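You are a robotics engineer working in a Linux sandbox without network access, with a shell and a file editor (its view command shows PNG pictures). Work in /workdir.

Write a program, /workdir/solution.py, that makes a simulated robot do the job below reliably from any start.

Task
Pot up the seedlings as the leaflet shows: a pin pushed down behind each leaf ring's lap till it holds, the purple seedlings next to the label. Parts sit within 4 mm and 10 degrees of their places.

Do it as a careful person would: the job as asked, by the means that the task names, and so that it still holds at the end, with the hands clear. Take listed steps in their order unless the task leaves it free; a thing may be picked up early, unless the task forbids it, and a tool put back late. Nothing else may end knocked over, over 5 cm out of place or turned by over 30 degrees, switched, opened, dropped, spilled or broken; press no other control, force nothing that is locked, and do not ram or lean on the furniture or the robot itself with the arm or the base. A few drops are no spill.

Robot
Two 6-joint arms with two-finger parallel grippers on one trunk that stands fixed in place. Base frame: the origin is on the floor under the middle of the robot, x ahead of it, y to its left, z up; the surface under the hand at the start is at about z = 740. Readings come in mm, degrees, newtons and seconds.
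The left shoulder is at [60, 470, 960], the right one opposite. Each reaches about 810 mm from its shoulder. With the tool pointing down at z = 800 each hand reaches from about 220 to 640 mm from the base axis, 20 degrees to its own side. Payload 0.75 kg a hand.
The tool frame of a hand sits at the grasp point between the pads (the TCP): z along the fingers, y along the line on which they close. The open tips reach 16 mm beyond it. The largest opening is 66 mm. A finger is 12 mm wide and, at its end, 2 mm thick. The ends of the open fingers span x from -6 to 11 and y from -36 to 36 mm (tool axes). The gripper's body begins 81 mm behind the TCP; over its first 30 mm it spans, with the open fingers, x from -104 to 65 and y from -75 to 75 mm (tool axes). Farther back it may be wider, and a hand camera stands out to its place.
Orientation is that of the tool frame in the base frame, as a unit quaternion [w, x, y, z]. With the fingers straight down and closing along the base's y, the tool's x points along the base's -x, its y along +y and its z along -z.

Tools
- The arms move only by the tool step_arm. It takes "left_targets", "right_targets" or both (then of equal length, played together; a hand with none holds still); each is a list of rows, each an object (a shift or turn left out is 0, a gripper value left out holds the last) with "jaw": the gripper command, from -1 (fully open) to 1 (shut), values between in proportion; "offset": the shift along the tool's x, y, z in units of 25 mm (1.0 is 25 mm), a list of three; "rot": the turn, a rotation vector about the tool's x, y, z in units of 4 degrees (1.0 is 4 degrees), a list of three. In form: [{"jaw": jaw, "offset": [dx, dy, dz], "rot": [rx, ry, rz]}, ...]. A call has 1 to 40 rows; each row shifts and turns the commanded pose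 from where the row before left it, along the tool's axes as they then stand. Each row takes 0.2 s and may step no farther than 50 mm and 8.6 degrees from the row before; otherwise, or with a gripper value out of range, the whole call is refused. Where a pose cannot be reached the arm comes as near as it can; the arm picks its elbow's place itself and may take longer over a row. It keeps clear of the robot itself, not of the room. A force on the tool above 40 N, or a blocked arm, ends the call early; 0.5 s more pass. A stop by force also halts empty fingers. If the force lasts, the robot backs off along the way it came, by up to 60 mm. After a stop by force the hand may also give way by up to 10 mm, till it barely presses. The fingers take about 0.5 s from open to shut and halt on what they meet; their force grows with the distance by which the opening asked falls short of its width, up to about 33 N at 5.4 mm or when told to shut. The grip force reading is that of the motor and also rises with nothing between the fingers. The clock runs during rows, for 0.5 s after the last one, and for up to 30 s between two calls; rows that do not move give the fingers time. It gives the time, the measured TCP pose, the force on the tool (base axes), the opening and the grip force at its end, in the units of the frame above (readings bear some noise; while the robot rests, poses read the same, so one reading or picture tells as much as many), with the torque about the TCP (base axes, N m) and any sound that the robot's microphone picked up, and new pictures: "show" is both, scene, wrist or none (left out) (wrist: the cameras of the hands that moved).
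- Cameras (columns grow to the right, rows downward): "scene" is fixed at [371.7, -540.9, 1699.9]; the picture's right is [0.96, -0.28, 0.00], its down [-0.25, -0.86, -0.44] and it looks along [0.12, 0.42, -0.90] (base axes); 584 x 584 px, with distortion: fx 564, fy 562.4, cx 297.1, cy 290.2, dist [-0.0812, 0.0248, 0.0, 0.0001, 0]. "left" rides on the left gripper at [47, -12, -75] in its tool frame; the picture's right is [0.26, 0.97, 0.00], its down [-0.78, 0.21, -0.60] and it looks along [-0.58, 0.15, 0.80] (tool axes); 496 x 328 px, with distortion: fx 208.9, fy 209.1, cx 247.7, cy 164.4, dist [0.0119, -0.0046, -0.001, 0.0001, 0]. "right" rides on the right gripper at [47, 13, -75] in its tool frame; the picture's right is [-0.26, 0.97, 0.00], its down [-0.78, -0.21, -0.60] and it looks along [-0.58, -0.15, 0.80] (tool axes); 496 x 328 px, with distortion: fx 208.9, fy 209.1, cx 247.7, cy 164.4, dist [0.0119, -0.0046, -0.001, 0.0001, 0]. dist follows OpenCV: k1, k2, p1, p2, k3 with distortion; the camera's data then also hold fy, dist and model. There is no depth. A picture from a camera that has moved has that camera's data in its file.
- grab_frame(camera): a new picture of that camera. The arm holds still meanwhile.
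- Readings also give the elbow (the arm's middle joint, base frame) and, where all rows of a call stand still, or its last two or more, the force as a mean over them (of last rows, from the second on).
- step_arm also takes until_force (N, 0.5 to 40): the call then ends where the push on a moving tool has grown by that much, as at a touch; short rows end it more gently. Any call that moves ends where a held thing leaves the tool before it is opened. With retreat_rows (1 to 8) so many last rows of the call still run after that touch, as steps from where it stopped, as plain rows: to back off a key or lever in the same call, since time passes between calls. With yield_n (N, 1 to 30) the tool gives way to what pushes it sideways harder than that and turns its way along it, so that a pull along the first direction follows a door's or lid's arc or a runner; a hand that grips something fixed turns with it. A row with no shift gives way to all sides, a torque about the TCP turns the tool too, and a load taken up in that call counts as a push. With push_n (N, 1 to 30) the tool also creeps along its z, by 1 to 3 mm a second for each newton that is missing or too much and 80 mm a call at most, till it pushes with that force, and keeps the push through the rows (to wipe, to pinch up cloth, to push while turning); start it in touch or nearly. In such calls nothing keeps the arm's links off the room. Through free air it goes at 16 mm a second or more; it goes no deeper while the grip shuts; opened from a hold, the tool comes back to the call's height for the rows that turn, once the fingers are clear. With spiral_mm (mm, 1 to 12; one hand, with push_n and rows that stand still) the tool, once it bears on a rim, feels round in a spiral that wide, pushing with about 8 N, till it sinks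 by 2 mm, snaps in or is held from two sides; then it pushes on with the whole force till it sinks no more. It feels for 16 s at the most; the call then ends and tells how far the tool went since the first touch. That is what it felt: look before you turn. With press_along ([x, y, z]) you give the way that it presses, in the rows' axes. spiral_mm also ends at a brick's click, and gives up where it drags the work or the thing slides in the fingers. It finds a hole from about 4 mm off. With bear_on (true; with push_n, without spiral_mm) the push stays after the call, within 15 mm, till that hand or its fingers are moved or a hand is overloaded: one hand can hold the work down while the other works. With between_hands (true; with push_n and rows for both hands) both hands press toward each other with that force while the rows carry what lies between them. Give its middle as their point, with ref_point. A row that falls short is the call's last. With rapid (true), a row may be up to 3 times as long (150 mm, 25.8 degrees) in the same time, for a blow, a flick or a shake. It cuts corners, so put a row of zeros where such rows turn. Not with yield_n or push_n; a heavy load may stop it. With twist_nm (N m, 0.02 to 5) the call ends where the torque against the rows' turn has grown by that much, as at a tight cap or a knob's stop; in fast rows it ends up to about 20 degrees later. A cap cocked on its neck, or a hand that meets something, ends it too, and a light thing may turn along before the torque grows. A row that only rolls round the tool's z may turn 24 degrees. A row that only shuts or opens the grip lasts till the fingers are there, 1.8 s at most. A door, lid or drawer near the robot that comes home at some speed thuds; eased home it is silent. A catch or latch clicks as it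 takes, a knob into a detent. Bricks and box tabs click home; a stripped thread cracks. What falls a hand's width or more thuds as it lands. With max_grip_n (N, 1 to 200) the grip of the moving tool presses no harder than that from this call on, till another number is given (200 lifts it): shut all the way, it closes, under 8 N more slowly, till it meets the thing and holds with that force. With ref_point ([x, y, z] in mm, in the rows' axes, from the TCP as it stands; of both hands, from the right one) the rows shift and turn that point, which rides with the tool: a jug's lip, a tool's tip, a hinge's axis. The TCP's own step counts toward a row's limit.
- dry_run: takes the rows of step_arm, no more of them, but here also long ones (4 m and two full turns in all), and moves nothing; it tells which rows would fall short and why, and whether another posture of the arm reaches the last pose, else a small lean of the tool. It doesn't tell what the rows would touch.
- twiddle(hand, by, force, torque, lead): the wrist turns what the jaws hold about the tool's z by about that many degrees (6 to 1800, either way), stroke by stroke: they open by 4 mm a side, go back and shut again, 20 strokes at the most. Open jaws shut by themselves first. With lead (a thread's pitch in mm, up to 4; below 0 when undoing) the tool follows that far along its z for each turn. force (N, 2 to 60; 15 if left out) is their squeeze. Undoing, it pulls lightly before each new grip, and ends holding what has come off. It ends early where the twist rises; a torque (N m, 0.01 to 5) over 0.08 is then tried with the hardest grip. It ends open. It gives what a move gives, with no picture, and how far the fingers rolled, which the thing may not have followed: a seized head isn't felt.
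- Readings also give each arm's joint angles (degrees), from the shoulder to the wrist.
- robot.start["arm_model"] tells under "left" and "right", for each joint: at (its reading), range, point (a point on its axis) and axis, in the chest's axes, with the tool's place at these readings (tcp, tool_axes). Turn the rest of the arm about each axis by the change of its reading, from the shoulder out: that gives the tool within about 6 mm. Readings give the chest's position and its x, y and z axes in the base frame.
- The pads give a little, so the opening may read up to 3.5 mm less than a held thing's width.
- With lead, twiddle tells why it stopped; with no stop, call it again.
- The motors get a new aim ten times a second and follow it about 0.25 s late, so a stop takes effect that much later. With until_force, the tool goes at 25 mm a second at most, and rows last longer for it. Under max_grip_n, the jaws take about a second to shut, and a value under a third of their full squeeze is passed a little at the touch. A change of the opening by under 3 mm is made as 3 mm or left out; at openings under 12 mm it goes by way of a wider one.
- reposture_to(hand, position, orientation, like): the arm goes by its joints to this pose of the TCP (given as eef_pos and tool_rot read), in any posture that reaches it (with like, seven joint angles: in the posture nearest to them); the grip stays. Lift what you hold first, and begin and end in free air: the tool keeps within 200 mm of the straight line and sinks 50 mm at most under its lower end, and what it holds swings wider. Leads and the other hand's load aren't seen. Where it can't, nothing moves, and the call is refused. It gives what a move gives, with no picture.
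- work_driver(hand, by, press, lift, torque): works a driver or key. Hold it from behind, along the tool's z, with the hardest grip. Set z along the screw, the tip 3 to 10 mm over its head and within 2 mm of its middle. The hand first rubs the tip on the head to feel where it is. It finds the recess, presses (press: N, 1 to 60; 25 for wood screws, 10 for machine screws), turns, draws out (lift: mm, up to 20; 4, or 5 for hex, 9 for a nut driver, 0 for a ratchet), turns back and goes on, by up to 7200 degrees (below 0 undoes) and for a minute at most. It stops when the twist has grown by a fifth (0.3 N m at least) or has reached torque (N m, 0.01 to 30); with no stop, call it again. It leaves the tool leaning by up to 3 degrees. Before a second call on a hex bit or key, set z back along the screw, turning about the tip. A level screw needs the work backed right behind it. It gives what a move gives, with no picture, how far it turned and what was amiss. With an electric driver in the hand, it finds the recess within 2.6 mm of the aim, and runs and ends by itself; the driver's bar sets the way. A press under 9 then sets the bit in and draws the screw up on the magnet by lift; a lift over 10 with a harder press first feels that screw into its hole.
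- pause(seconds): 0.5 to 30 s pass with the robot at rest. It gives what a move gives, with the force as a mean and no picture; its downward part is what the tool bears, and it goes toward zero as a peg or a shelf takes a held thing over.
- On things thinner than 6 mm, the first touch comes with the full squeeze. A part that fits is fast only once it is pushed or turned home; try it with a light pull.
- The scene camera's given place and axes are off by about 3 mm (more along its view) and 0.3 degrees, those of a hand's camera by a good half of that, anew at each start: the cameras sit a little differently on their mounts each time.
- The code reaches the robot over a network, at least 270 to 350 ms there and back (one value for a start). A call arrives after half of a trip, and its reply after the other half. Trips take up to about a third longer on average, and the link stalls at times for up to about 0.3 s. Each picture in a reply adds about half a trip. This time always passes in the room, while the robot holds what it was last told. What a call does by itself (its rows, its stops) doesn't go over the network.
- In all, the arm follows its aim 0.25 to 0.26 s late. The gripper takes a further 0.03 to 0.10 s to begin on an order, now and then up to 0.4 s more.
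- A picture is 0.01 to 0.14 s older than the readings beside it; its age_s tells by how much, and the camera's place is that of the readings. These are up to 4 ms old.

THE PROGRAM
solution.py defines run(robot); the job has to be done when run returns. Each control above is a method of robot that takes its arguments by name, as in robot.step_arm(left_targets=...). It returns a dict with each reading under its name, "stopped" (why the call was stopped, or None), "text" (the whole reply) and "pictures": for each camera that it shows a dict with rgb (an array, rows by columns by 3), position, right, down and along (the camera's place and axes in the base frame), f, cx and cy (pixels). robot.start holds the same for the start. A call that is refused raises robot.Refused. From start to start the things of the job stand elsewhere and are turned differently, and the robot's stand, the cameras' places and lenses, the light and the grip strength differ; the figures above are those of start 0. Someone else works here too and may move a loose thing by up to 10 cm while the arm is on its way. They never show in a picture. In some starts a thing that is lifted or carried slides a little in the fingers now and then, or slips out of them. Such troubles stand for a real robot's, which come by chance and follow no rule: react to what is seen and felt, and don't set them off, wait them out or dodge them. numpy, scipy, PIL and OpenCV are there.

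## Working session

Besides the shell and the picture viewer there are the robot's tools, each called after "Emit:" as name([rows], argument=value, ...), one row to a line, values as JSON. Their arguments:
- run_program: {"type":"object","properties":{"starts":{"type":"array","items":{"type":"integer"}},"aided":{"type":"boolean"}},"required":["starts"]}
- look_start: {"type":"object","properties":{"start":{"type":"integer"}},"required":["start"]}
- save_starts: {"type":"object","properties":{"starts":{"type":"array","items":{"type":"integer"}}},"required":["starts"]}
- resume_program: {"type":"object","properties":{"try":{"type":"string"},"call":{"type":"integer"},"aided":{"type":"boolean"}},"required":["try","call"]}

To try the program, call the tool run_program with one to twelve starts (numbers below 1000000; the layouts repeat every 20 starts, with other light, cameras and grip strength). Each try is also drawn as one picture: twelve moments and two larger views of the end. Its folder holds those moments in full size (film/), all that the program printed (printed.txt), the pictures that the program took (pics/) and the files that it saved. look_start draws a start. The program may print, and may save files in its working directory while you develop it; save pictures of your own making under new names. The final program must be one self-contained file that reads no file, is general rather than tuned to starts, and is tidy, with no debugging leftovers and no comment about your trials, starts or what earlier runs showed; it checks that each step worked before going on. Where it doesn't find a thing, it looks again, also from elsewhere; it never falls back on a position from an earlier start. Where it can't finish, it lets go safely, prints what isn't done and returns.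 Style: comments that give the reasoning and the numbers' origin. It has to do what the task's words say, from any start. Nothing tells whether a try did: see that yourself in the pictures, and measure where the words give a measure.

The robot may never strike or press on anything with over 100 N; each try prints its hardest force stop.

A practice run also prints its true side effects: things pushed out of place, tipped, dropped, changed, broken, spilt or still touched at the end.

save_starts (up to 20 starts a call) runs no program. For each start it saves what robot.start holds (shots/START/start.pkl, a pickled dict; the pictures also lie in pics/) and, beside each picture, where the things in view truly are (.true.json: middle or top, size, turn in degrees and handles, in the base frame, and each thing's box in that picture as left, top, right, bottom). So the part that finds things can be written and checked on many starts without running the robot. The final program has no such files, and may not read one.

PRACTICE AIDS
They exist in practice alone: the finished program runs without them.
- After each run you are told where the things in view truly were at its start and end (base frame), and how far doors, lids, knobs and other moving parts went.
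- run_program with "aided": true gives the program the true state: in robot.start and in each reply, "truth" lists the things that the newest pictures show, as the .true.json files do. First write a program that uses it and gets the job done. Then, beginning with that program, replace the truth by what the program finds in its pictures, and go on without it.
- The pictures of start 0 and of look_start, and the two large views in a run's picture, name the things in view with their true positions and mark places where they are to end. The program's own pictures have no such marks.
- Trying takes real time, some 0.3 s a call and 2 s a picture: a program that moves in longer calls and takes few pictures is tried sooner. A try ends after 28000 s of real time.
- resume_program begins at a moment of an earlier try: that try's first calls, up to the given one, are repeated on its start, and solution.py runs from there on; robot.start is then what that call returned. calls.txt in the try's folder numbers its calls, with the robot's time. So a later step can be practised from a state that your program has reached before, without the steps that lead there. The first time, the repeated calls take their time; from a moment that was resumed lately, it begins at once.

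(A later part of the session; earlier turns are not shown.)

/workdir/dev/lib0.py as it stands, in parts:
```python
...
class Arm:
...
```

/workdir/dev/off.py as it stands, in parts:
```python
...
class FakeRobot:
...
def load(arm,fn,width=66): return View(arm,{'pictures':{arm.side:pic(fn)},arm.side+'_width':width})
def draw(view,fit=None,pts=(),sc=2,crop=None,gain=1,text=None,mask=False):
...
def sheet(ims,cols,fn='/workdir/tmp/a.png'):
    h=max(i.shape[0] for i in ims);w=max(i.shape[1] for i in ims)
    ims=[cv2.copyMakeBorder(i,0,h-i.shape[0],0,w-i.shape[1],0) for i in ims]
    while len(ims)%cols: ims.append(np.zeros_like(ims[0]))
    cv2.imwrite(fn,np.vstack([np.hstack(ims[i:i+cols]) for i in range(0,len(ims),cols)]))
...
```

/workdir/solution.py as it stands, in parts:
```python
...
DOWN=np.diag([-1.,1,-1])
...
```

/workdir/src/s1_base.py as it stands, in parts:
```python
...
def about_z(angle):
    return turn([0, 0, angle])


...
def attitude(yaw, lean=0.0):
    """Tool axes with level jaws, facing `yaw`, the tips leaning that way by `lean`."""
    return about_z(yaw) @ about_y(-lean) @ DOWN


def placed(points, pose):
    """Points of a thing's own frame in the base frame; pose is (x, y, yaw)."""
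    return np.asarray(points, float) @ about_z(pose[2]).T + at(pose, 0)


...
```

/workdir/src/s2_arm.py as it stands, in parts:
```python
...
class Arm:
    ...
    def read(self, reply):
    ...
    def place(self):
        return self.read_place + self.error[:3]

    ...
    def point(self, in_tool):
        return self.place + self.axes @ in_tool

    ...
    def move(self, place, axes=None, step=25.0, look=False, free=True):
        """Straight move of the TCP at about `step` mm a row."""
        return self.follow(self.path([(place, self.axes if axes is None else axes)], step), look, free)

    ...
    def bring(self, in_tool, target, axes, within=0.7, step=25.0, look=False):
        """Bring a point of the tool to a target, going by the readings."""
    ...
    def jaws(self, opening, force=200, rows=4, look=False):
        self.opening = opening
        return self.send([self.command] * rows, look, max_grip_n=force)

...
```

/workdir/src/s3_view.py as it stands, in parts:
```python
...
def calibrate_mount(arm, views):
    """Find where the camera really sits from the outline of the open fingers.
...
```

View /workdir/tmp/a.png

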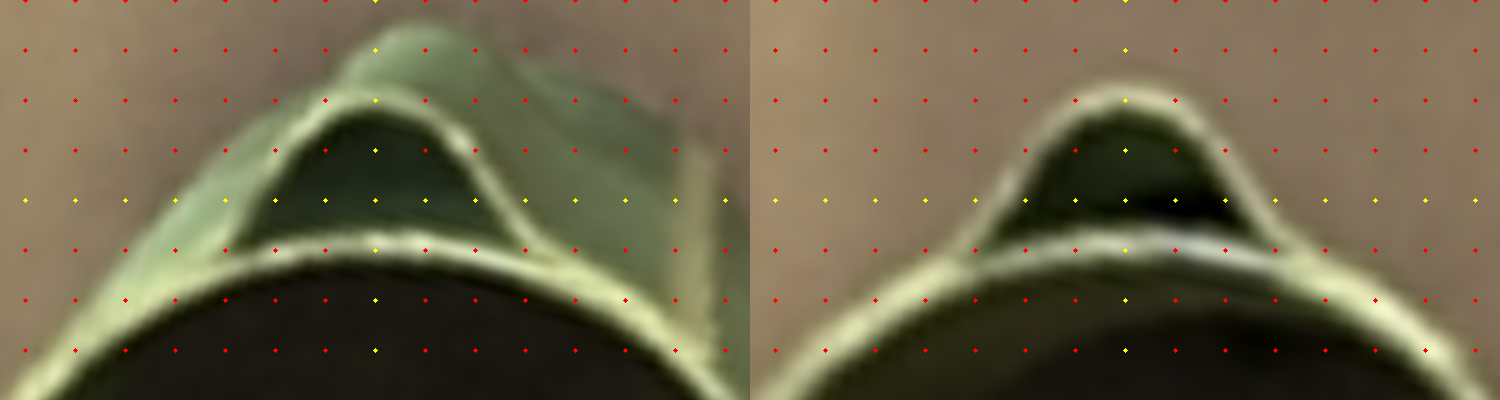

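```bash
cd /workdir && ls -la . src dev tmp runs && cat src/s1_base.py src/s2_arm.py
```

```text
.:
total 40
drwxr-xr-x  9 agent agent 4096 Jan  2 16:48 .
drwxr-xr-x 22 root  root  4096 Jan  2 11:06 ..
drwxr-xr-x  2 agent agent 4096 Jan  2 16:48 dev
drwxr-xr-x  2 agent agent 4096 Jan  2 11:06 pics
drwxr-xr-x  8 agent agent 4096 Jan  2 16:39 runs
drwxr-xr-x 22 agent agent 4096 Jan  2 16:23 shots
-rw-r--r--  1 agent agent 3982 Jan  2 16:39 solution.py
drwxr-xr-x  2 agent agent 4096 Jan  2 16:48 src
drwxr-xr-x  3 agent agent 4096 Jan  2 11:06 start0
drwxr-xr-x  2 agent agent 4096 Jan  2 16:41 tmp

dev:
total 44
drwxr-xr-x 2 agent agent 4096 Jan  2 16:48 .
drwxr-xr-x 9 agent agent 4096 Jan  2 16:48 ..
-rw-r--r-- 1 agent agent 1204 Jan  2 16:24 e1.py
-rw-r--r-- 1 agent agent  752 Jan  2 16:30 e2.py
-rw-r--r-- 1 agent agent  915 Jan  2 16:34 e3.py
-rw-r--r-- 1 agent agent 1889 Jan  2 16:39 e4.py
-rw-r--r-- 1 agent agent 2665 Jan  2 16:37 kin.py
-rw-r--r-- 1 agent agent 2093 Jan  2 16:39 lib0.py
-rw-r--r-- 1 agent agent  750 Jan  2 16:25 mont.py
-rw-r--r-- 1 agent agent 2100 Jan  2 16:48 off.py
-rw-r--r-- 1 agent agent 3609 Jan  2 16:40 vis0.py

runs:
total 32
drwxr-xr-x 8 agent agent 4096 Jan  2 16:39 .
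drwxr-xr-x 9 agent agent 4096 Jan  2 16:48 ..
drwxr-xr-x 4 agent agent 4096 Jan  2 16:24 003_start0
drwxr-xr-x 4 agent agent 4096 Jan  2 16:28 004_start10
drwxr-xr-x 4 agent agent 4096 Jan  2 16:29 005_start10
drwxr-xr-x 4 agent agent 4096 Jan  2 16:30 006_start10
drwxr-xr-x 4 agent agent 4096 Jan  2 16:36 007_start0
drwxr-xr-x 4 agent agent 4096 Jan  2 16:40 008_start10

src:
total 36
drwxr-xr-x 2 agent agent  4096 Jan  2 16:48 .
drwxr-xr-x 9 agent agent  4096 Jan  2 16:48 ..
-rw-r--r-- 1 agent agent  2180 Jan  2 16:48 s1_base.py
-rw-r--r-- 1 agent agent  9798 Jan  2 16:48 s2_arm.py
-rw-r--r-- 1 agent agent 10212 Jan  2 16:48 s3_view.py

tmp:
total 4920
drwxr-xr-x 2 agent agent    4096 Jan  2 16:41 .
drwxr-xr-x 9 agent agent    4096 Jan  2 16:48 ..
-rw-r--r-- 1 agent agent  420018 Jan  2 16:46 a.png
-rw-r--r-- 1 agent agent 3386563 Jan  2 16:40 b.png
-rw-r--r-- 1 agent agent 1207396 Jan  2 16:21 c.png
-rw-r--r-- 1 agent agent     680 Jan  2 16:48 t.py
-rw-r--r-- 1 agent agent    1054 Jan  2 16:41 t2.py
-rw-r--r-- 1 agent agent     752 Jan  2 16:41 trayfit.pkl
import cv2
import numpy as np
from scipy.ndimage import map_coordinates

# ---------------------------------------------------------------------------
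# Small geometry helpers. Lengths are in mm and angles in degrees throughout.
# ---------------------------------------------------------------------------
UP = np.array([0.0, 0.0, 1.0])
DOWN = np.diag([-1.0, 1.0, -1.0])  # fingers straight down, camera on the robot's side


class Trouble(Exception):
    """A step did not work out; the text says what was seen or felt."""


def turn(vector):
    """Rotation matrix of a rotation vector."""
    return cv2.Rodrigues(np.radians(np.asarray(vector, float)))[0]


def turn_of(matrix):
    """Rotation vector of a rotation matrix."""
    return np.degrees(cv2.Rodrigues(np.ascontiguousarray(matrix))[0].ravel())


def about_z(angle):
    return turn([0, 0, angle])


def about_y(angle):
    return turn([0, angle, 0])


def wrap(angle, period=360.0):
    return (angle + period / 2) % period - period / 2


def unit(v):
    return v / (np.linalg.norm(v, axis=-1, keepdims=True) + 1e-12)


def bearing(v):
    return np.degrees(np.arctan2(v[1], v[0]))


def heading(angle):
    return about_z(angle)[:, 0]


def at(xy, z):
    return np.array([xy[0], xy[1], z], float)


def apart(a, b):
    """Distance as seen from above."""
    return float(np.hypot(a[0] - b[0], a[1] - b[1]))


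def tilt_of(axis):
    return float(np.degrees(np.arccos(np.clip(unit(axis)[2], -1, 1))))


def attitude(yaw, lean=0.0):
    """Tool axes with level jaws, facing `yaw`, the tips leaning that way by `lean`."""
    return about_z(yaw) @ about_y(-lean) @ DOWN


def placed(points, pose):
    """Points of a thing's own frame in the base frame; pose is (x, y, yaw)."""
    return np.asarray(points, float) @ about_z(pose[2]).T + at(pose, 0)


def line(a, b, count):
    """Points on a line, without its ends (corners blur in a picture)."""
    return np.linspace(np.asarray(a, float), np.asarray(b, float), count + 2)[1:-1]


def circle(centre, radius, count=48):
    a = np.linspace(0, 2 * np.pi, count, endpoint=False)
    return np.asarray(centre, float) + radius * np.c_[np.cos(a), np.sin(a), 0 * a]


# ---------------------------------------------------------------------------
# The arms
# ---------------------------------------------------------------------------
OPEN = 66.0  # largest opening
TIP = np.array([4.0, 0.0, 15.0])  # middle of the fingers' ends in the tool frame

# Friction leaves each joint (base, shoulder, elbow, forearm, wrist, roll) short of its
# command. First values for the middle and half width of that band, from small test
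# steps; both are refined from the readings while the arm works.
BAND_MIDDLE = np.array([0.0, -0.45, 0.0, 0.0, -0.07, 0.0])
BAND_HALF = np.array([0.27, 0.75, 0.6, 0.25, 0.18, 0.25])
SMALLEST_STEP = np.array([0.04, 0.04, 0.08, 0.04, 0.03, 0.1])  # under 0.5 mm at the tool


class Arm:
    """One arm: kinematics, moves that make up for the joints' friction, pictures.

    Poses given to and returned by its methods are true ones: the motors' readings
    corrected by `error` (a shift and a rotation vector), which the picture fits
    keep up to date.
    """

    def __init__(self, robot, side):
        self.robot, self.side = robot, side
        model = robot.start["arm_model"][side]
        points = np.array(model["point"])
        self.shoulder = points[1] + robot.start["chest position"]
        self.upper = np.linalg.norm(points[3] - points[1])
        self.fore = np.linalg.norm(points[5] - points[3])
        self.hand = np.linalg.norm(model["tcp"] - points[5])
        self.error = np.zeros(6)
        self.middle, self.half = BAND_MIDDLE.copy(), BAND_HALF.copy()
        self.way = np.zeros(6)  # the side of its band on which each joint rests
        self.opening = OPEN
        self.read(robot.start)
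        self.command = self.joints.copy()
        picture = robot.start["pictures"][side]
        self.mount_axes = self.read_axes.T @ camera_axes(picture)
        self.given_mount = self.read_axes.T @ (picture["position"] - self.read_place)
        self.mount = self.given_mount.copy()

    # -- kinematics: a base turn, two links and a wrist whose three axes meet --

    def forward(self, q):
        a, b = np.radians([q[1], q[1] + q[2]])
        out = self.upper * np.sin(a) + self.fore * np.sin(b)
        high = self.upper * np.cos(a) + self.fore * np.cos(b)
        axes = about_z(q[0]) @ about_y(q[1] + q[2]) @ about_z(q[3]) @ about_y(q[4]) @ about_z(q[5])
        return self.shoulder + out * heading(q[0]) + high * UP + self.hand * axes[:, 2], axes

    def inverse(self, place, axes):
        wrist = place - self.hand * axes[:, 2] - self.shoulder
        cosine = (wrist @ wrist - self.upper ** 2 - self.fore ** 2) / (2 * self.upper * self.fore)
        bend = np.arccos(np.clip(cosine, -1, 1))
        lift = np.arctan2(np.hypot(*wrist[:2]), wrist[2]) - np.arctan2(
            self.fore * np.sin(bend), self.upper + self.fore * np.cos(bend))
        m = (about_z(bearing(wrist)) @ about_y(np.degrees(lift + bend))).T @ axes
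        return np.r_[bearing(wrist), np.degrees([
            lift, bend, np.arctan2(m[1, 2], m[0, 2]), np.arccos(np.clip(m[2, 2], -1, 1)),
            np.arctan2(m[2, 1], -m[2, 0])])]

    def slack(self, place, axes):
        """Degrees left before the arm is too stretched, folded or twisted to work well.

        The shoulder ends at 81 degrees from upright and the roll at 175; a straight
        elbow or wrist is singular.
        """
        q = self.inverse(place, axes)
        return min(77 - q[1], (q[2] - 24) / 2, 150 - q[2], (q[4] - 18) / 2, 118 - q[4],
                   (75 - abs(q[3])) / 2, (165 - abs(q[5])) / 2)

    # -- readings --

    def read(self, reply):
        self.reply = reply
        w, *v = unit(np.array(reply[self.side + "_tool_rot"]))
        self.read_axes = turn(unit(np.array(v)) * 2 * np.degrees(np.arctan2(np.linalg.norm(v), w)))
        self.read_place = np.array(reply[self.side + "_eef_pos"], float)
        self.joints = self.inverse(self.read_place, self.read_axes)
        self.width = reply[self.side + "_width"]
        self.force = np.array(reply[self.side + "_force"], float)

    @property
    def place(self):
        return self.read_place + self.error[:3]

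    @property
    def axes(self):
        return turn(self.error[3:]) @ self.read_axes

    def point(self, in_tool):
        return self.place + self.axes @ in_tool

    def joints_for(self, place, axes):
        return self.inverse(place - self.error[:3], turn(self.error[3:]).T @ axes)

    # -- moving --

    def send(self, commands, look=False, **options):
        """Play joint commands as rows of step_arm. Returns the picture, if asked for."""
        rows, (place, axes) = [], self.forward(self.command)
        jaw = float(np.clip(1 - 2 * self.opening / OPEN, -1, 1))
        for q in commands:
            next_place, next_axes = self.forward(q)
            shift, spin = next_place - place, turn_of(axes.T @ next_axes)
            parts = int(max(np.linalg.norm(shift) / 48, np.linalg.norm(spin) / 8.3)) + 1
            for _ in range(parts):
                rows.append({"jaw": jaw, "offset": (axes.T @ shift / parts / 25).tolist(),
                             "rot": (spin / parts / 4).tolist()})
                axes = axes @ turn(spin / parts)
            place, axes = next_place, next_axes
        self.command = np.array(commands[-1], float)
        while rows:
            now, rows = rows[:40], rows[40:]
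            shown = {"show": "wrist"} if look and not rows else {}
            self.read(self.robot.step_arm(**{self.side + "_targets": now}, **shown, **options))
            if self.reply["stopped"] or "out of reach" in self.reply["text"]:
                # The rest of the rows was dropped: the arm is held about where it is.
                self.command, self.way = self.joints + self.middle, np.zeros(6)
                raise Trouble(f"the {self.side} arm stopped: {self.reply['stopped'] or 'out of reach'}")
        return View(self, self.reply) if look else None

    def follow(self, path, look=False, free=True):
        """Lead the joints along a path, each command set ahead by the joint's friction.

        Unless the hand may bear on something (`free` false), the lag that is left at the
        end teaches where the band lies.
        """
        commands, command, last = [], self.command.copy(), self.joints.copy()
        start, was = self.joints.copy(), self.way.copy()
        for q in path:
            moves = np.abs(q - last) > SMALLEST_STEP
            self.way = np.where(moves, np.sign(q - last), self.way)
            last = np.where(moves, q, last)
            command = np.where(moves, q + self.middle + self.way * self.half, command)
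            commands.append(command)
        view = self.send(commands + [command] * (2 if look else 1), look)
        if free:
            short = np.clip(last - self.joints, -0.5, 0.5) * (last != start)
            reversed_ = (self.way * was < 0) & (np.abs(last - start) < 5)
            self.middle += short * np.where(reversed_, 0.35, 0.7)
            self.half = np.clip(self.half + 0.3 * short * self.way * reversed_,
                                0.5 * BAND_HALF, 2.5 * BAND_HALF)
        return view

    def path(self, stops, step):
        """Joint angles along straight lines through the stops, eased in and out."""
        path, (place, axes) = [], (self.place, self.axes)
        for next_place, next_axes in stops:
            spin = turn_of(next_axes @ axes.T)
            count = int(max(np.linalg.norm(next_place - place) / step,
                            np.linalg.norm(spin) / min(5.0, step / 2)) * 1.2) + 1
            t = np.arange(1, count + 1) / count
            for s in t - np.sin(2 * np.pi * t) / (4 * np.pi):
                path.append(self.joints_for(place + s * (next_place - place), turn(s * spin) @ axes))
            place, axes = next_place, next_axes
        return path

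    def move(self, place, axes=None, step=25.0, look=False, free=True):
        """Straight move of the TCP at about `step` mm a row."""
        return self.follow(self.path([(place, self.axes if axes is None else axes)], step), look, free)

    def jacobian(self, in_tool):
        """Shift of a point of the tool per degree of each joint."""
        def where(q):
            place, axes = self.forward(q)
            return place + axes @ in_tool
        return np.array([(where(self.joints + d) - where(self.joints)) / 0.01 for d in np.eye(6) * 0.01]).T

    def nudge(self, shift, in_tool, look=False, free=True):
        """Shift a point of the tool by a millimetre or two.

        The big joints stick and slip in steps of 1 to 2 mm, the wrist's in steps of a
        third of that. So the wrist does all sideways work and the shoulder the height.
        """
        used, rows = ([1, 3, 4], 3) if abs(shift[2]) > 0.6 else ([3, 4], 2)
        change = np.zeros(6)
        change[used] = np.linalg.solve(self.jacobian(in_tool)[:rows, used], shift[:rows])
        return self.follow([self.joints + change / 2, self.joints + change], look, free)

    def bring(self, in_tool, target, axes, within=0.7, step=25.0, look=False):
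        """Bring a point of the tool to a target, going by the readings."""
        self.move(target - axes @ in_tool, axes, step)
        for _ in range(4):
            miss = target - self.point(in_tool)
            if np.linalg.norm(miss * [1, 1, 0.6]) < within:
                break
            if np.linalg.norm(miss) < 4:
                self.nudge(miss, in_tool)
            else:
                self.move(target - axes @ in_tool, axes, 3.0)
        return self.look() if look else None

    def jaws(self, opening, force=200, rows=4, look=False):
        self.opening = opening
        return self.send([self.command] * rows, look, max_grip_n=force)

    def look(self):
        return self.send([self.command], look=True)
```

```bash
cd /workdir && cat src/s3_view.py dev/off.py tmp/t.py
```

```text
# ---------------------------------------------------------------------------
# Pictures, and fitting known outlines to them
# ---------------------------------------------------------------------------
# Outline of the finger on the tool's +y side when fully open, in the tool frame: a point
# on its back, the two corners of its end and a point on its inner edge.
FINGER = np.array([[12.1, 44.25, -5.0], [8.9, 33.1, 14.5], [-0.65, 32.5, 13.1], [-10.6, 35.3, -15.0]])
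# Its root, generously, for masking it out of pictures.
FINGER_ROOT = np.array([[19.0, 66.0, -40.0], [-22.0, 34.0, -50.0], [22.0, 33.0, -45.0], [-22.0, 66.0, -50.0]])


def camera_axes(picture):
    u, _, vt = np.linalg.svd(np.c_[picture["right"], picture["down"], picture["along"]])
    return u @ vt


def sample(image, pixels):
    return map_coordinates(image, [pixels[..., 1], pixels[..., 0]], order=1, mode="nearest")


class View:
    """A hand camera's picture, with the pose of the hand that took it."""

    def __init__(self, arm, reply):
        picture = reply["pictures"][arm.side]
        self.arm, self.width = arm, reply[arm.side + "_width"]
        self.rgb = cv2.GaussianBlur(np.asarray(picture["rgb"], np.float32), (0, 0), 0.6)
        self.focal = np.array([picture["f"], picture["fy"]])
        self.centre = np.array([picture["cx"], picture["cy"]])
        self.distortion = np.array(picture["dist"], float)
        self.read_axes = camera_axes(picture) @ arm.mount_axes.T
        self.read_place = picture["position"] - self.read_axes @ arm.given_mount
        self.correct(arm.error)
        # Logarithms make the measures independent of exposure; 1 unit is about 1 %.
        red, green, blue = np.moveaxis(100 * np.log(self.rgb + 12), 2, 0)
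        self.light = 100 * np.log(self.rgb.mean(2) + 25)
        self.greenness = cv2.GaussianBlur(green - red, (0, 0), 0.7)
        self.warmth = cv2.GaussianBlur(red - blue, (0, 0), 0.5)
        self.free = np.zeros(self.light.shape, np.float32)
        self.free[3:-3, 3:-3] = 1
        for sign in (-1, 1):
            finger = (np.r_[FINGER, FINGER_ROOT] - [0, (OPEN - self.width) / 2, 0]) * [1, sign, 1]
            self.hide(self.from_tool(finger), 4)

    def correct(self, error):
        self.error = np.array(error[:6], float)
        self.tool_place = self.read_place + self.error[:3]
        self.tool_axes = turn(self.error[3:]) @ self.read_axes
        self.eye = self.from_tool(self.arm.mount)
        self.axes = self.tool_axes @ self.arm.mount_axes

    def from_tool(self, points):
        return self.tool_place + np.asarray(points, float) @ self.tool_axes.T

    def to_tool(self, points):
        return (np.asarray(points, float) - self.tool_place) @ self.tool_axes

    def project(self, points):
        local = (np.asarray(points, float) - self.eye) @ self.axes
        flat = np.clip(local[..., :2] / np.maximum(local[..., 2:], 1.0), -20, 20)
        x, y = flat[..., 0], flat[..., 1]
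        r = np.minimum(x * x + y * y, 3.0)  # the lens model holds inside the picture only
        k1, k2, p1, p2, k3 = self.distortion
        gain = 1 + r * (k1 + r * (k2 + r * k3))
        return np.stack([x * gain + 2 * p1 * x * y + p2 * (r + 2 * x * x),
                         y * gain + p1 * (r + 2 * y * y) + 2 * p2 * x * y], -1) * self.focal + self.centre

    def ray(self, pixels):
        pixels = np.asarray(pixels, float)
        matrix = np.array([[self.focal[0], 0, self.centre[0]], [0, self.focal[1], self.centre[1]], [0, 0, 1]])
        flat = cv2.undistortPoints(pixels.reshape(-1, 1, 2), matrix, self.distortion)[:, 0]
        return unit(np.c_[flat, np.ones(len(flat))] @ self.axes.T).reshape(pixels.shape[:-1] + (3,))

    def on_level(self, pixels, z):
        ray = self.ray(pixels)
        return self.eye + ray * (z - self.eye[2]) / np.minimum(ray[..., 2:], -1e-3)

    def silhouette(self, points, margin=0):
        """Mask of the convex body that the points span."""
        mask = np.zeros(self.light.shape, np.uint8)
        hull = cv2.convexHull(np.round(self.project(points)).astype(np.int32))
        cv2.fillConvexPoly(mask, hull, 1)
        if margin:
            cv2.polylines(mask, [hull], True, 1, 2 * margin)
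        return mask > 0

    def hide(self, points, margin=2):
        """Leave a body that is in the way out of all that is measured from now on."""
        self.free[self.silhouette(points, margin)] = 0

    def sees(self, points):
        return sample(self.free, self.project(points)) > 0.99

    def plan(self, image, centre, z, half, cell):
        """An image as seen from straight above on the level z; rows run along x."""
        steps = np.arange(-half, half + cell / 2, cell)
        x, y = np.meshgrid(centre[0] + steps, centre[1] + steps, indexing="ij")
        grid = np.stack([x, y, np.full_like(x, z)], -1)
        pixels = self.project(grid).astype(np.float32)
        seen = cv2.remap(self.free, pixels, None, cv2.INTER_NEAREST, borderValue=0) > 0
        return cv2.remap(image, pixels, None, cv2.INTER_LINEAR), seen, grid


class Curve:
    """Points along an edge or line of a model, and what it looks like in a picture.

    kind "line": brighter than both sides; "rise" / "fall": the image rises / falls
    toward the right of the way that the points run in the picture; "edge": either.
    """

    def __init__(self, points, image, kind, least, weight=1.0, masked=True):
        self.points, self.image, self.kind = points, image, kind
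        self.least, self.weight, self.masked = least, weight, masked

    def response(self, pixels, normals):
        def across(offset):
            return sample(self.image, pixels + offset * normals)
        if self.kind == "line":
            return across(0) - (across(-1.6) + across(1.6)) / 2
        step = across(0.9) - across(-0.9)
        return {"rise": step, "fall": -step, "edge": np.abs(step)}[self.kind]

    def normals(self, view):
        pixels = view.project(self.points)
        return pixels, unit(np.gradient(pixels, axis=0))[:, ::-1] * [-1, 1]

    def search(self, view, reach):
        """For each point: the best match across the curve, the normal, seen?, matched?"""
        pixels, normals = self.normals(view)
        offsets = np.arange(-reach, reach + 0.01, 0.25)
        profile = self.response(pixels[:, None] + normals[:, None] * offsets[:, None], normals[:, None])
        best = profile.argmax(1)
        inner = np.clip(best, 1, len(offsets) - 2)
        a, b, c = (profile[np.arange(len(best)), inner + d] for d in (-1, 0, 1))
        found = pixels + normals * (offsets[inner] + 0.125 * np.clip((a - c) / (a - 2 * b + c - 1e-6), -2, 2))[:, None]
        seen = view.sees(self.points) if self.masked else np.ones(len(best), bool)
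        matched = seen & (b > self.least) & (best == inner)
        return found, normals, seen, matched


class Fit:
    """Parameters of a model that make its curves lie on the picture's edges.

    `model(values)` gives the curves. Each round looks for them a little less far around
    the present guess and solves by robust least squares; `spread` says how far each
    value may be expected to lie from its first guess. `share` is the part of the
    visible points that ended on an edge, `scatter` each value's standard error.
    """

    def __init__(self, view, model, guess, spread, reaches):
        guess, spread = np.array(guess, float), np.array(spread, float)
        values = guess.copy()

        def project(v):
            points = np.concatenate([curve.points for curve in model(v)])
            return view.project(points)

        for reach in reaches:
            curves = model(values)
            found, normals, seen, matched = (np.concatenate(part) for part in zip(
                *(curve.search(view, reach) for curve in curves)))
            trust = matched * np.concatenate([np.full(len(c.points), c.weight) for c in curves])
            here = project(values)
            slopes = np.array([((project(values + d) - here) * normals).sum(1) / 0.02
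                               for d in np.eye(len(values)) * 0.02]).T
            miss, change = ((found - here) * normals).sum(1), np.zeros(len(values))
            # Neighbouring points err alike, so each counts as if good to 0.7 px only.
            scale = max(0.35, reach / 4)
            for _ in range(6):
                weights = trust / (1 + ((miss - slopes @ change) / scale) ** 2) / (2 * scale) ** 2
                normal = slopes.T @ (slopes * weights[:, None]) + np.diag(spread ** -2.0)
                change = np.linalg.solve(normal, slopes.T @ (weights * miss) + (guess - values) / spread ** 2)
            values = values + change
        self.values, self.curves = values, model(values)
        self.scatter = np.sqrt(np.diag(np.linalg.inv(normal)))
        self.miss = miss - slopes @ change
        self.hit, self.seen = matched & (np.abs(self.miss) < 0.8), seen
        self.share = self.hit.sum() / max(seen.sum(), 1)

    def share_of(self, first, last=None):
        """Hit and seen points of some of the curves."""
        ends = np.cumsum([0] + [len(curve.points) for curve in self.curves])
        part = slice(ends[first], ends[first + 1 if last is None else last])
        return self.hit[part].sum() / max(self.seen[part].sum(), 1), int(self.seen[part].sum())


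def calibrate_mount(arm, views):
    """Find where the camera really sits from the outline of the open fingers.

    It is off by 2 mm or so, more than a pin allows. The fingers are dark and the same in
    all views, so the views' mean shows them against an even, brighter ground.
    """
    view, light = views[0], np.mean([v.light for v in views], 0)

    def model(offset):
        return [Curve(view.from_tool(line(a, b, count) * [1, sign, 1] - offset), light,
                      "fall" if sign > 0 else "rise", 8, masked=False)
                for sign in (-1, 1) for a, b, count in zip(FINGER, FINGER[1:], (24, 8, 24))]

    fit = Fit(view, model, np.zeros(3), [3, 3, 3], (10, 7, 4, 2.5, 2))
    if fit.share < 0.7:
        raise Trouble(f"the {arm.side} camera does not show the fingers clearly")
    arm.mount = arm.mount + fit.values
    for view in views:
        view.correct(view.error)


"""offline helpers: load the source parts and saved views"""
import glob,pickle,json,sys,numpy as np,cv2
for f in sorted(glob.glob('/workdir/src/s*.py')): exec(compile(open(f).read(),f,'exec'))
class FakeRobot:
    def __init__(s,start): s.start=pickle.load(open(f'/workdir/shots/{start%20}/start.pkl','rb')) if isinstance(start,int) else start
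def truth(start):
    out={}
    for c in('scene','left','right'):
        for t in json.load(open(f'/workdir/shots/{start%20}/pics/000_{c}.true.json'))['things']: out[(t['name'],tuple(t['centre']))]=t
    return list(out.values())
def pic(fn):
    c=json.load(open(fn+'.json'));c['rgb']=cv2.imread(fn+'.png')[...,::-1].copy();c['position']=np.array(c['position']);return c
def load(arm,fn,width=66): return View(arm,{'pictures':{arm.side:pic(fn)},arm.side+'_width':width})
def draw(view,fit=None,pts=(),sc=2,crop=None,gain=1,text=None,mask=False):
    im=np.clip(view.rgb[...,::-1]*gain,0,255).astype(np.uint8)
    if mask: im[view.free<.5,0]=160
    im=cv2.resize(im,None,fx=sc,fy=sc,interpolation=cv2.INTER_CUBIC)
    def dot(u,col):
        if np.abs(u).max()<3000: cv2.circle(im,(int(round(((u[0]+.5)*sc-.5)*16)),int(round(((u[1]+.5)*sc-.5)*16))),17,col,-1,cv2.LINE_AA,4)
    for f in (fit if isinstance(fit,list) else [fit] if fit else []):
        for u,h,s in zip(view.project(np.concatenate([c.points for c in f.curves])),f.hit,f.seen):
            if s: dot(u,(255,255,0) if h else (0,0,255))
    for P in pts:
        for u in view.project(np.atleast_2d(P)): dot(u,(255,0,255))
    if crop: im=im[int(crop[1]*sc):int(crop[3]*sc),int(crop[0]*sc):int(crop[2]*sc)].copy()
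    if text: cv2.putText(im,str(text),(3,14),0,.5,(0,255,255))
    return im
def sheet(ims,cols,fn='/workdir/tmp/a.png'):
    h=max(i.shape[0] for i in ims);w=max(i.shape[1] for i in ims)
    ims=[cv2.copyMakeBorder(i,0,h-i.shape[0],0,w-i.shape[1],0) for i in ims]
    while len(ims)%cols: ims.append(np.zeros_like(ims[0]))
    cv2.imwrite(fn,np.vstack([np.hstack(ims[i:i+cols]) for i in range(0,len(ims),cols)]))
np.set_printoptions(precision=2,suppress=True,linewidth=170)
exec(open('dev/off.py').read())
for st,run,side in((0,'003_start0','left'),(10,'008_start10','right'),(10,'008_start10','left')):
    arm=Arm(FakeRobot(st),side)
    print(arm.joints,arm.forward(arm.joints)[0]-arm.read_place,arm.given_mount)
    V=[load(arm,f[:-4]) for f in sorted(glob.glob(f'runs/{run}/pics/*{side}.png')) if '011_' not in f]
    for sub in(V[:3],V[2:5],V):
        arm.mount=arm.given_mount.copy();[v.correct(v.error) for v in V];calibrate_mount(arm,sub);print(arm.mount-arm.given_mount)
arm=Arm(FakeRobot(0),'left')
sheet([draw(load(arm,'runs/003_start0/pics/011_left',0),sc=1.3,mask=True),draw(load(arm,'runs/003_start0/pics/009_left'),sc=1.3,mask=True)],2)
```

```bash
cd /workdir && sed -i 's/"fall" if sign > 0 else "rise"/"rise" if sign > 0 else "fall"/' src/s3_view.py && python3 tmp/t.py && echo ok
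```

```text
[-62.69  43.09  32.67  -0.03 105.67 -62.35] [ 0. -0.  0.] [ 46.22 -12.23 -74.73]
[ 0.05 -1.26  1.2 ]
[ 0.06 -1.24  1.32]
[ 0.05 -1.25  1.32]
[39.3  13.45 74.5   0.03 93.36 39.07] [-0. -0.  0.] [ 47.23  13.11 -76.85]
[ 1.77 -2.71  3.1 ]
[ 1.8  -2.72  3.09]
[ 1.78 -2.7   3.17]
[-56.9   58.13  11.25  -0.15 112.09 -56.5 ] [0. 0. 0.] [ 46.2  -11.97 -74.72]
[-0.11 -1.14 -2.11]Traceback (most recent call last):
  File "/workdir/tmp/t.py", line 7, in <module>
    arm.mount=arm.given_mount.copy();[v.correct(v.error) for v in V];calibrate_mount(arm,sub);print(arm.mount-arm.given_mount)
                                                                     ~~~~~~~~~~~~~~~^^^^^^^^^
  File "/workdir/src/s3_view.py", line 201, in calibrate_mount
    raise Trouble(f"the {arm.side} camera does not show the fingers clearly")
Trouble: the left camera does not show the fingers clearly
```

View /workdir/start0/pics/000_scene.png

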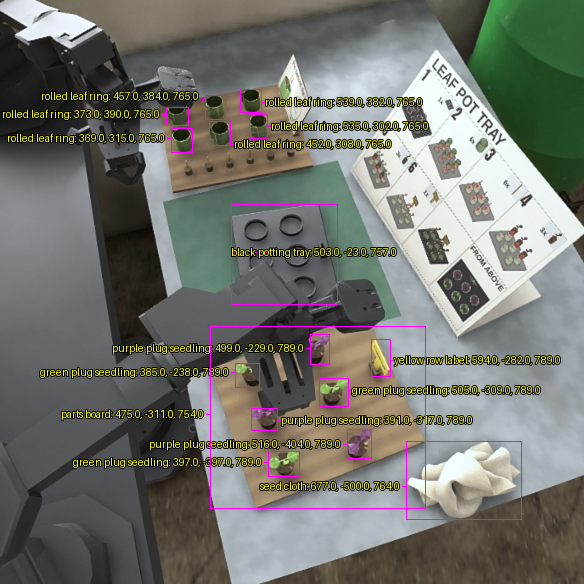

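```bash
cd /workdir && cat > tmp/t.py <<'E'
exec(open('dev/off.py').read())
arm=Arm(FakeRobot(0),'left')
V=[load(arm,f[:-4]) for f in sorted(glob.glob(f'runs/003_start0/pics/*left.png')) if '011_' not in f]
calibrate_mount(arm,V)
sheet([draw(load(arm,'runs/003_start0/pics/011_left',0),sc=1.5,mask=True),draw(load(arm,'runs/003_start0/pics/009_left'),sc=1.5,mask=True),draw(load(arm,'runs/003_start0/pics/005_left'),sc=1.5),draw(load(arm,'runs/003_start0/pics/016_left'),sc=1.5)],2)
E
python3 tmp/t.py && echo ok; cat dev/e4.py; cat runs/008_start10/printed.txt | tail -30
```

```text
ok
def lean_for(side,p,extra=0):
    s=np.array([60,470 if side=='left' else -470]);d=np.array(p[:2])-s
    return np.degrees(np.arctan2(d[1],d[0])),np.linalg.norm(d)
def run(robot):
    L=Arm(robot,'left');R=Arm(robot,'right')
    R.go([330,-400,980],DOWN,tag='a')
    r=L.go([330,400,980],DOWN,show='both',tag='a')
    T=r['truth']+robot.start['truth']
    tray=[t for t in T if 'tray' in t['name']][0];c=np.array(tray['centre']);Z=Rz(tray['yaw']+90)
    lab=[t for t in T if 'label' in t['name']][0];lc=np.array(lab['centre'])
    for off,z,yaw,lean in [((-60,60),900,-30,0),((-45,70),810,-30,0),((-45,70),790,0,0),((25,70),800,-30,-20),((-45,0),800,-45,10),((40,0),800,-45,25),((25,0),830,-45,10)]:
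        p=c+Z@[off[0],off[1],0];p[2]=z
        L.go(p,Rz(yaw)@Ry(-lean)@DOWN,show='wrist',tag='tray')
    L.go([330,300,950],DOWN,tag='a')
    for off,z,yaw,lean in [((-60,-60),900,30,0),((-45,-70),800,30,0),((50,0),800,20,20)]:
        p=c+Z@[off[0],off[1],0];p[2]=z
        R.go(p+[0,0,60],Rz(yaw)@Ry(-lean)@DOWN,tag='tray')
        R.go(p,Rz(yaw)@Ry(-lean)@DOWN,show='wrist',tag='tray')
    R.go(p+[0,0,100],tag='tray')
    R.go([lc[0]-170,lc[1]-20,950],DOWN,show='wrist',tag='board')
    R.go([lc[0]-20,lc[1],865],DOWN,show='wrist',tag='label')
    R.go([lc[0]+20,lc[1],875],Rz(150)@DOWN,show='wrist',tag='label')
    R.go([lc[0]+10,lc[1],865],Rz(90)@DOWN,show='wrist',tag='label')
    s=[t for t in T if 'purple' in t['name']][1];sc=np.array(s['centre'])
    R.go([sc[0],sc[1],860],Rz(90)@DOWN,show='wrist',tag='seed')
    R.go([sc[0],sc[1],860],DOWN,show='wrist',tag='seed')
    R.go([sc[0],sc[1],860],Ry(30)@DOWN,show='wrist',tag='seed')
    R.go([sc[0],sc[1],860],DOWN,tag='seed')
    R.go([sc[0],sc[1],815],DOWN,show='wrist',tag='seed')
    R.go([sc[0],sc[1],795],DOWN,show='wrist',tag='seed')
    R.go([sc[0],sc[1],900],DOWN,tag='seed')
    pickle.dump(LOG,open('log.pkl','wb'))
```

View /workdir/tmp/a.png

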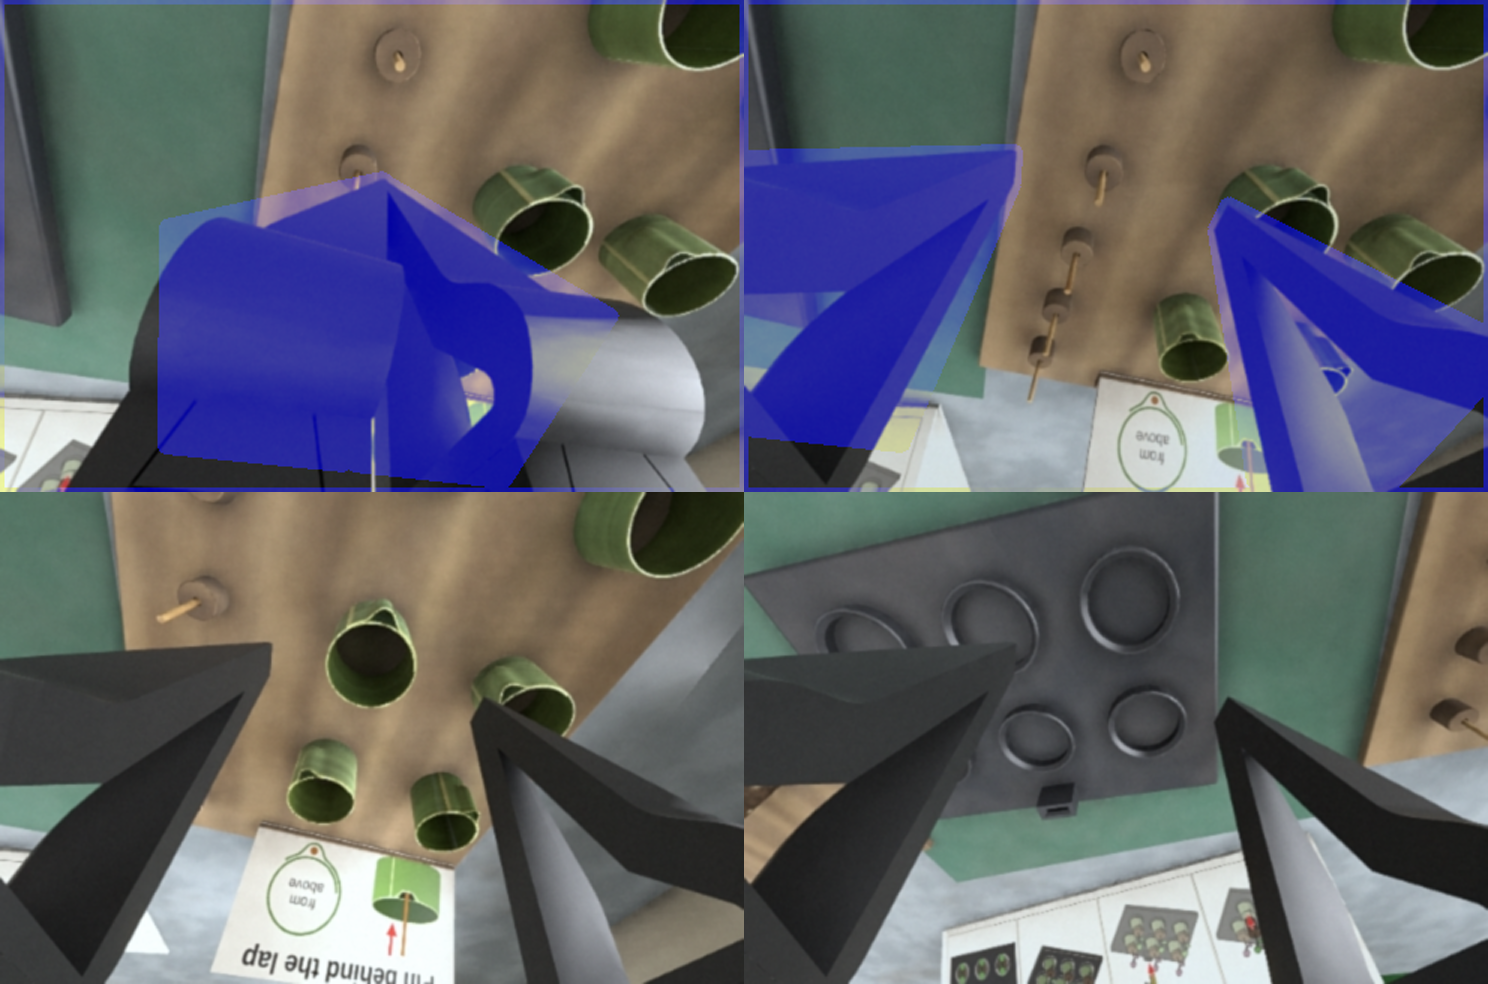

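```bash
cd /workdir && sed -i 's/^FINGER_ROOT = .*/FINGER_ROOT = np.array([[22.0, 80.0, -40.0], [-22.0, 34.0, -55.0], [22.0, 33.0, -45.0], [-22.0, 90.0, -55.0]])/' src/s3_view.py
cat > dev/dbg.py <<'E'
np.set_printoptions(precision=2,suppress=True,linewidth=200)
def things(r,key): return [t for t in r['truth'] if key in t['name']]
def say(a,tag=''):
    print(tag,'t=%.1f'%a.reply['time'],a.side[0],a.place,'F',a.force,'w',a.width,'g',a.reply[a.side+'_grip_force'],'cmd-q',a.command-a.joints,a.reply['stopped'],flush=True)
E
cat > dev/mk.sh <<'E'
#!/bin/sh
cd /workdir; cat src/s*.py > solution.py; [ -n "$1" ] && cat dev/dbg.py dev/$1.py >> solution.py; python3 -m py_compile solution.py && echo built
E
chmod +x dev/mk.sh
cat > dev/e5.py <<'E'
def run(robot):
    L=Arm(robot,'left');R=Arm(robot,'right')
    R.move(np.array([330,-400,980.]),DOWN);say(R)
    tray=things(robot.start,'tray')[0];print(tray)
    pose=(*tray['centre'][:2],tray['yaw'])
    c=placed([-70,-45,0],pose)
    A=attitude(-30,10)
    v=L.bring(TIP,at(c,830),A,look=True);say(L,'above');print(at(c,830)-L.point(TIP))
    v=L.bring(TIP,at(c,770),A,look=True);say(L,'near');print(at(c,770)-L.point(TIP))
    v=L.bring(TIP,at(c,755),A,look=True);say(L,'at');print(at(c,755)-L.point(TIP))
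    L.jaws(0,20,rows=8,look=True);say(L,'shut')
    p=L.place.copy()
    for k in range(1,5):
        try:
            L.move(p+np.array([-25.,15,0])*k,about_z(-10*k)@A,step=8,look=True,free=False);say(L,'drag')
            print(things(L.reply,'tray'))
        except Trouble as e: print(e,L.reply['text']);break
    L.jaws(OPEN);say(L)
    L.move(L.place+[0,0,150],look=True);say(L)
E
dev/mk.sh e5
```

```text
built
```

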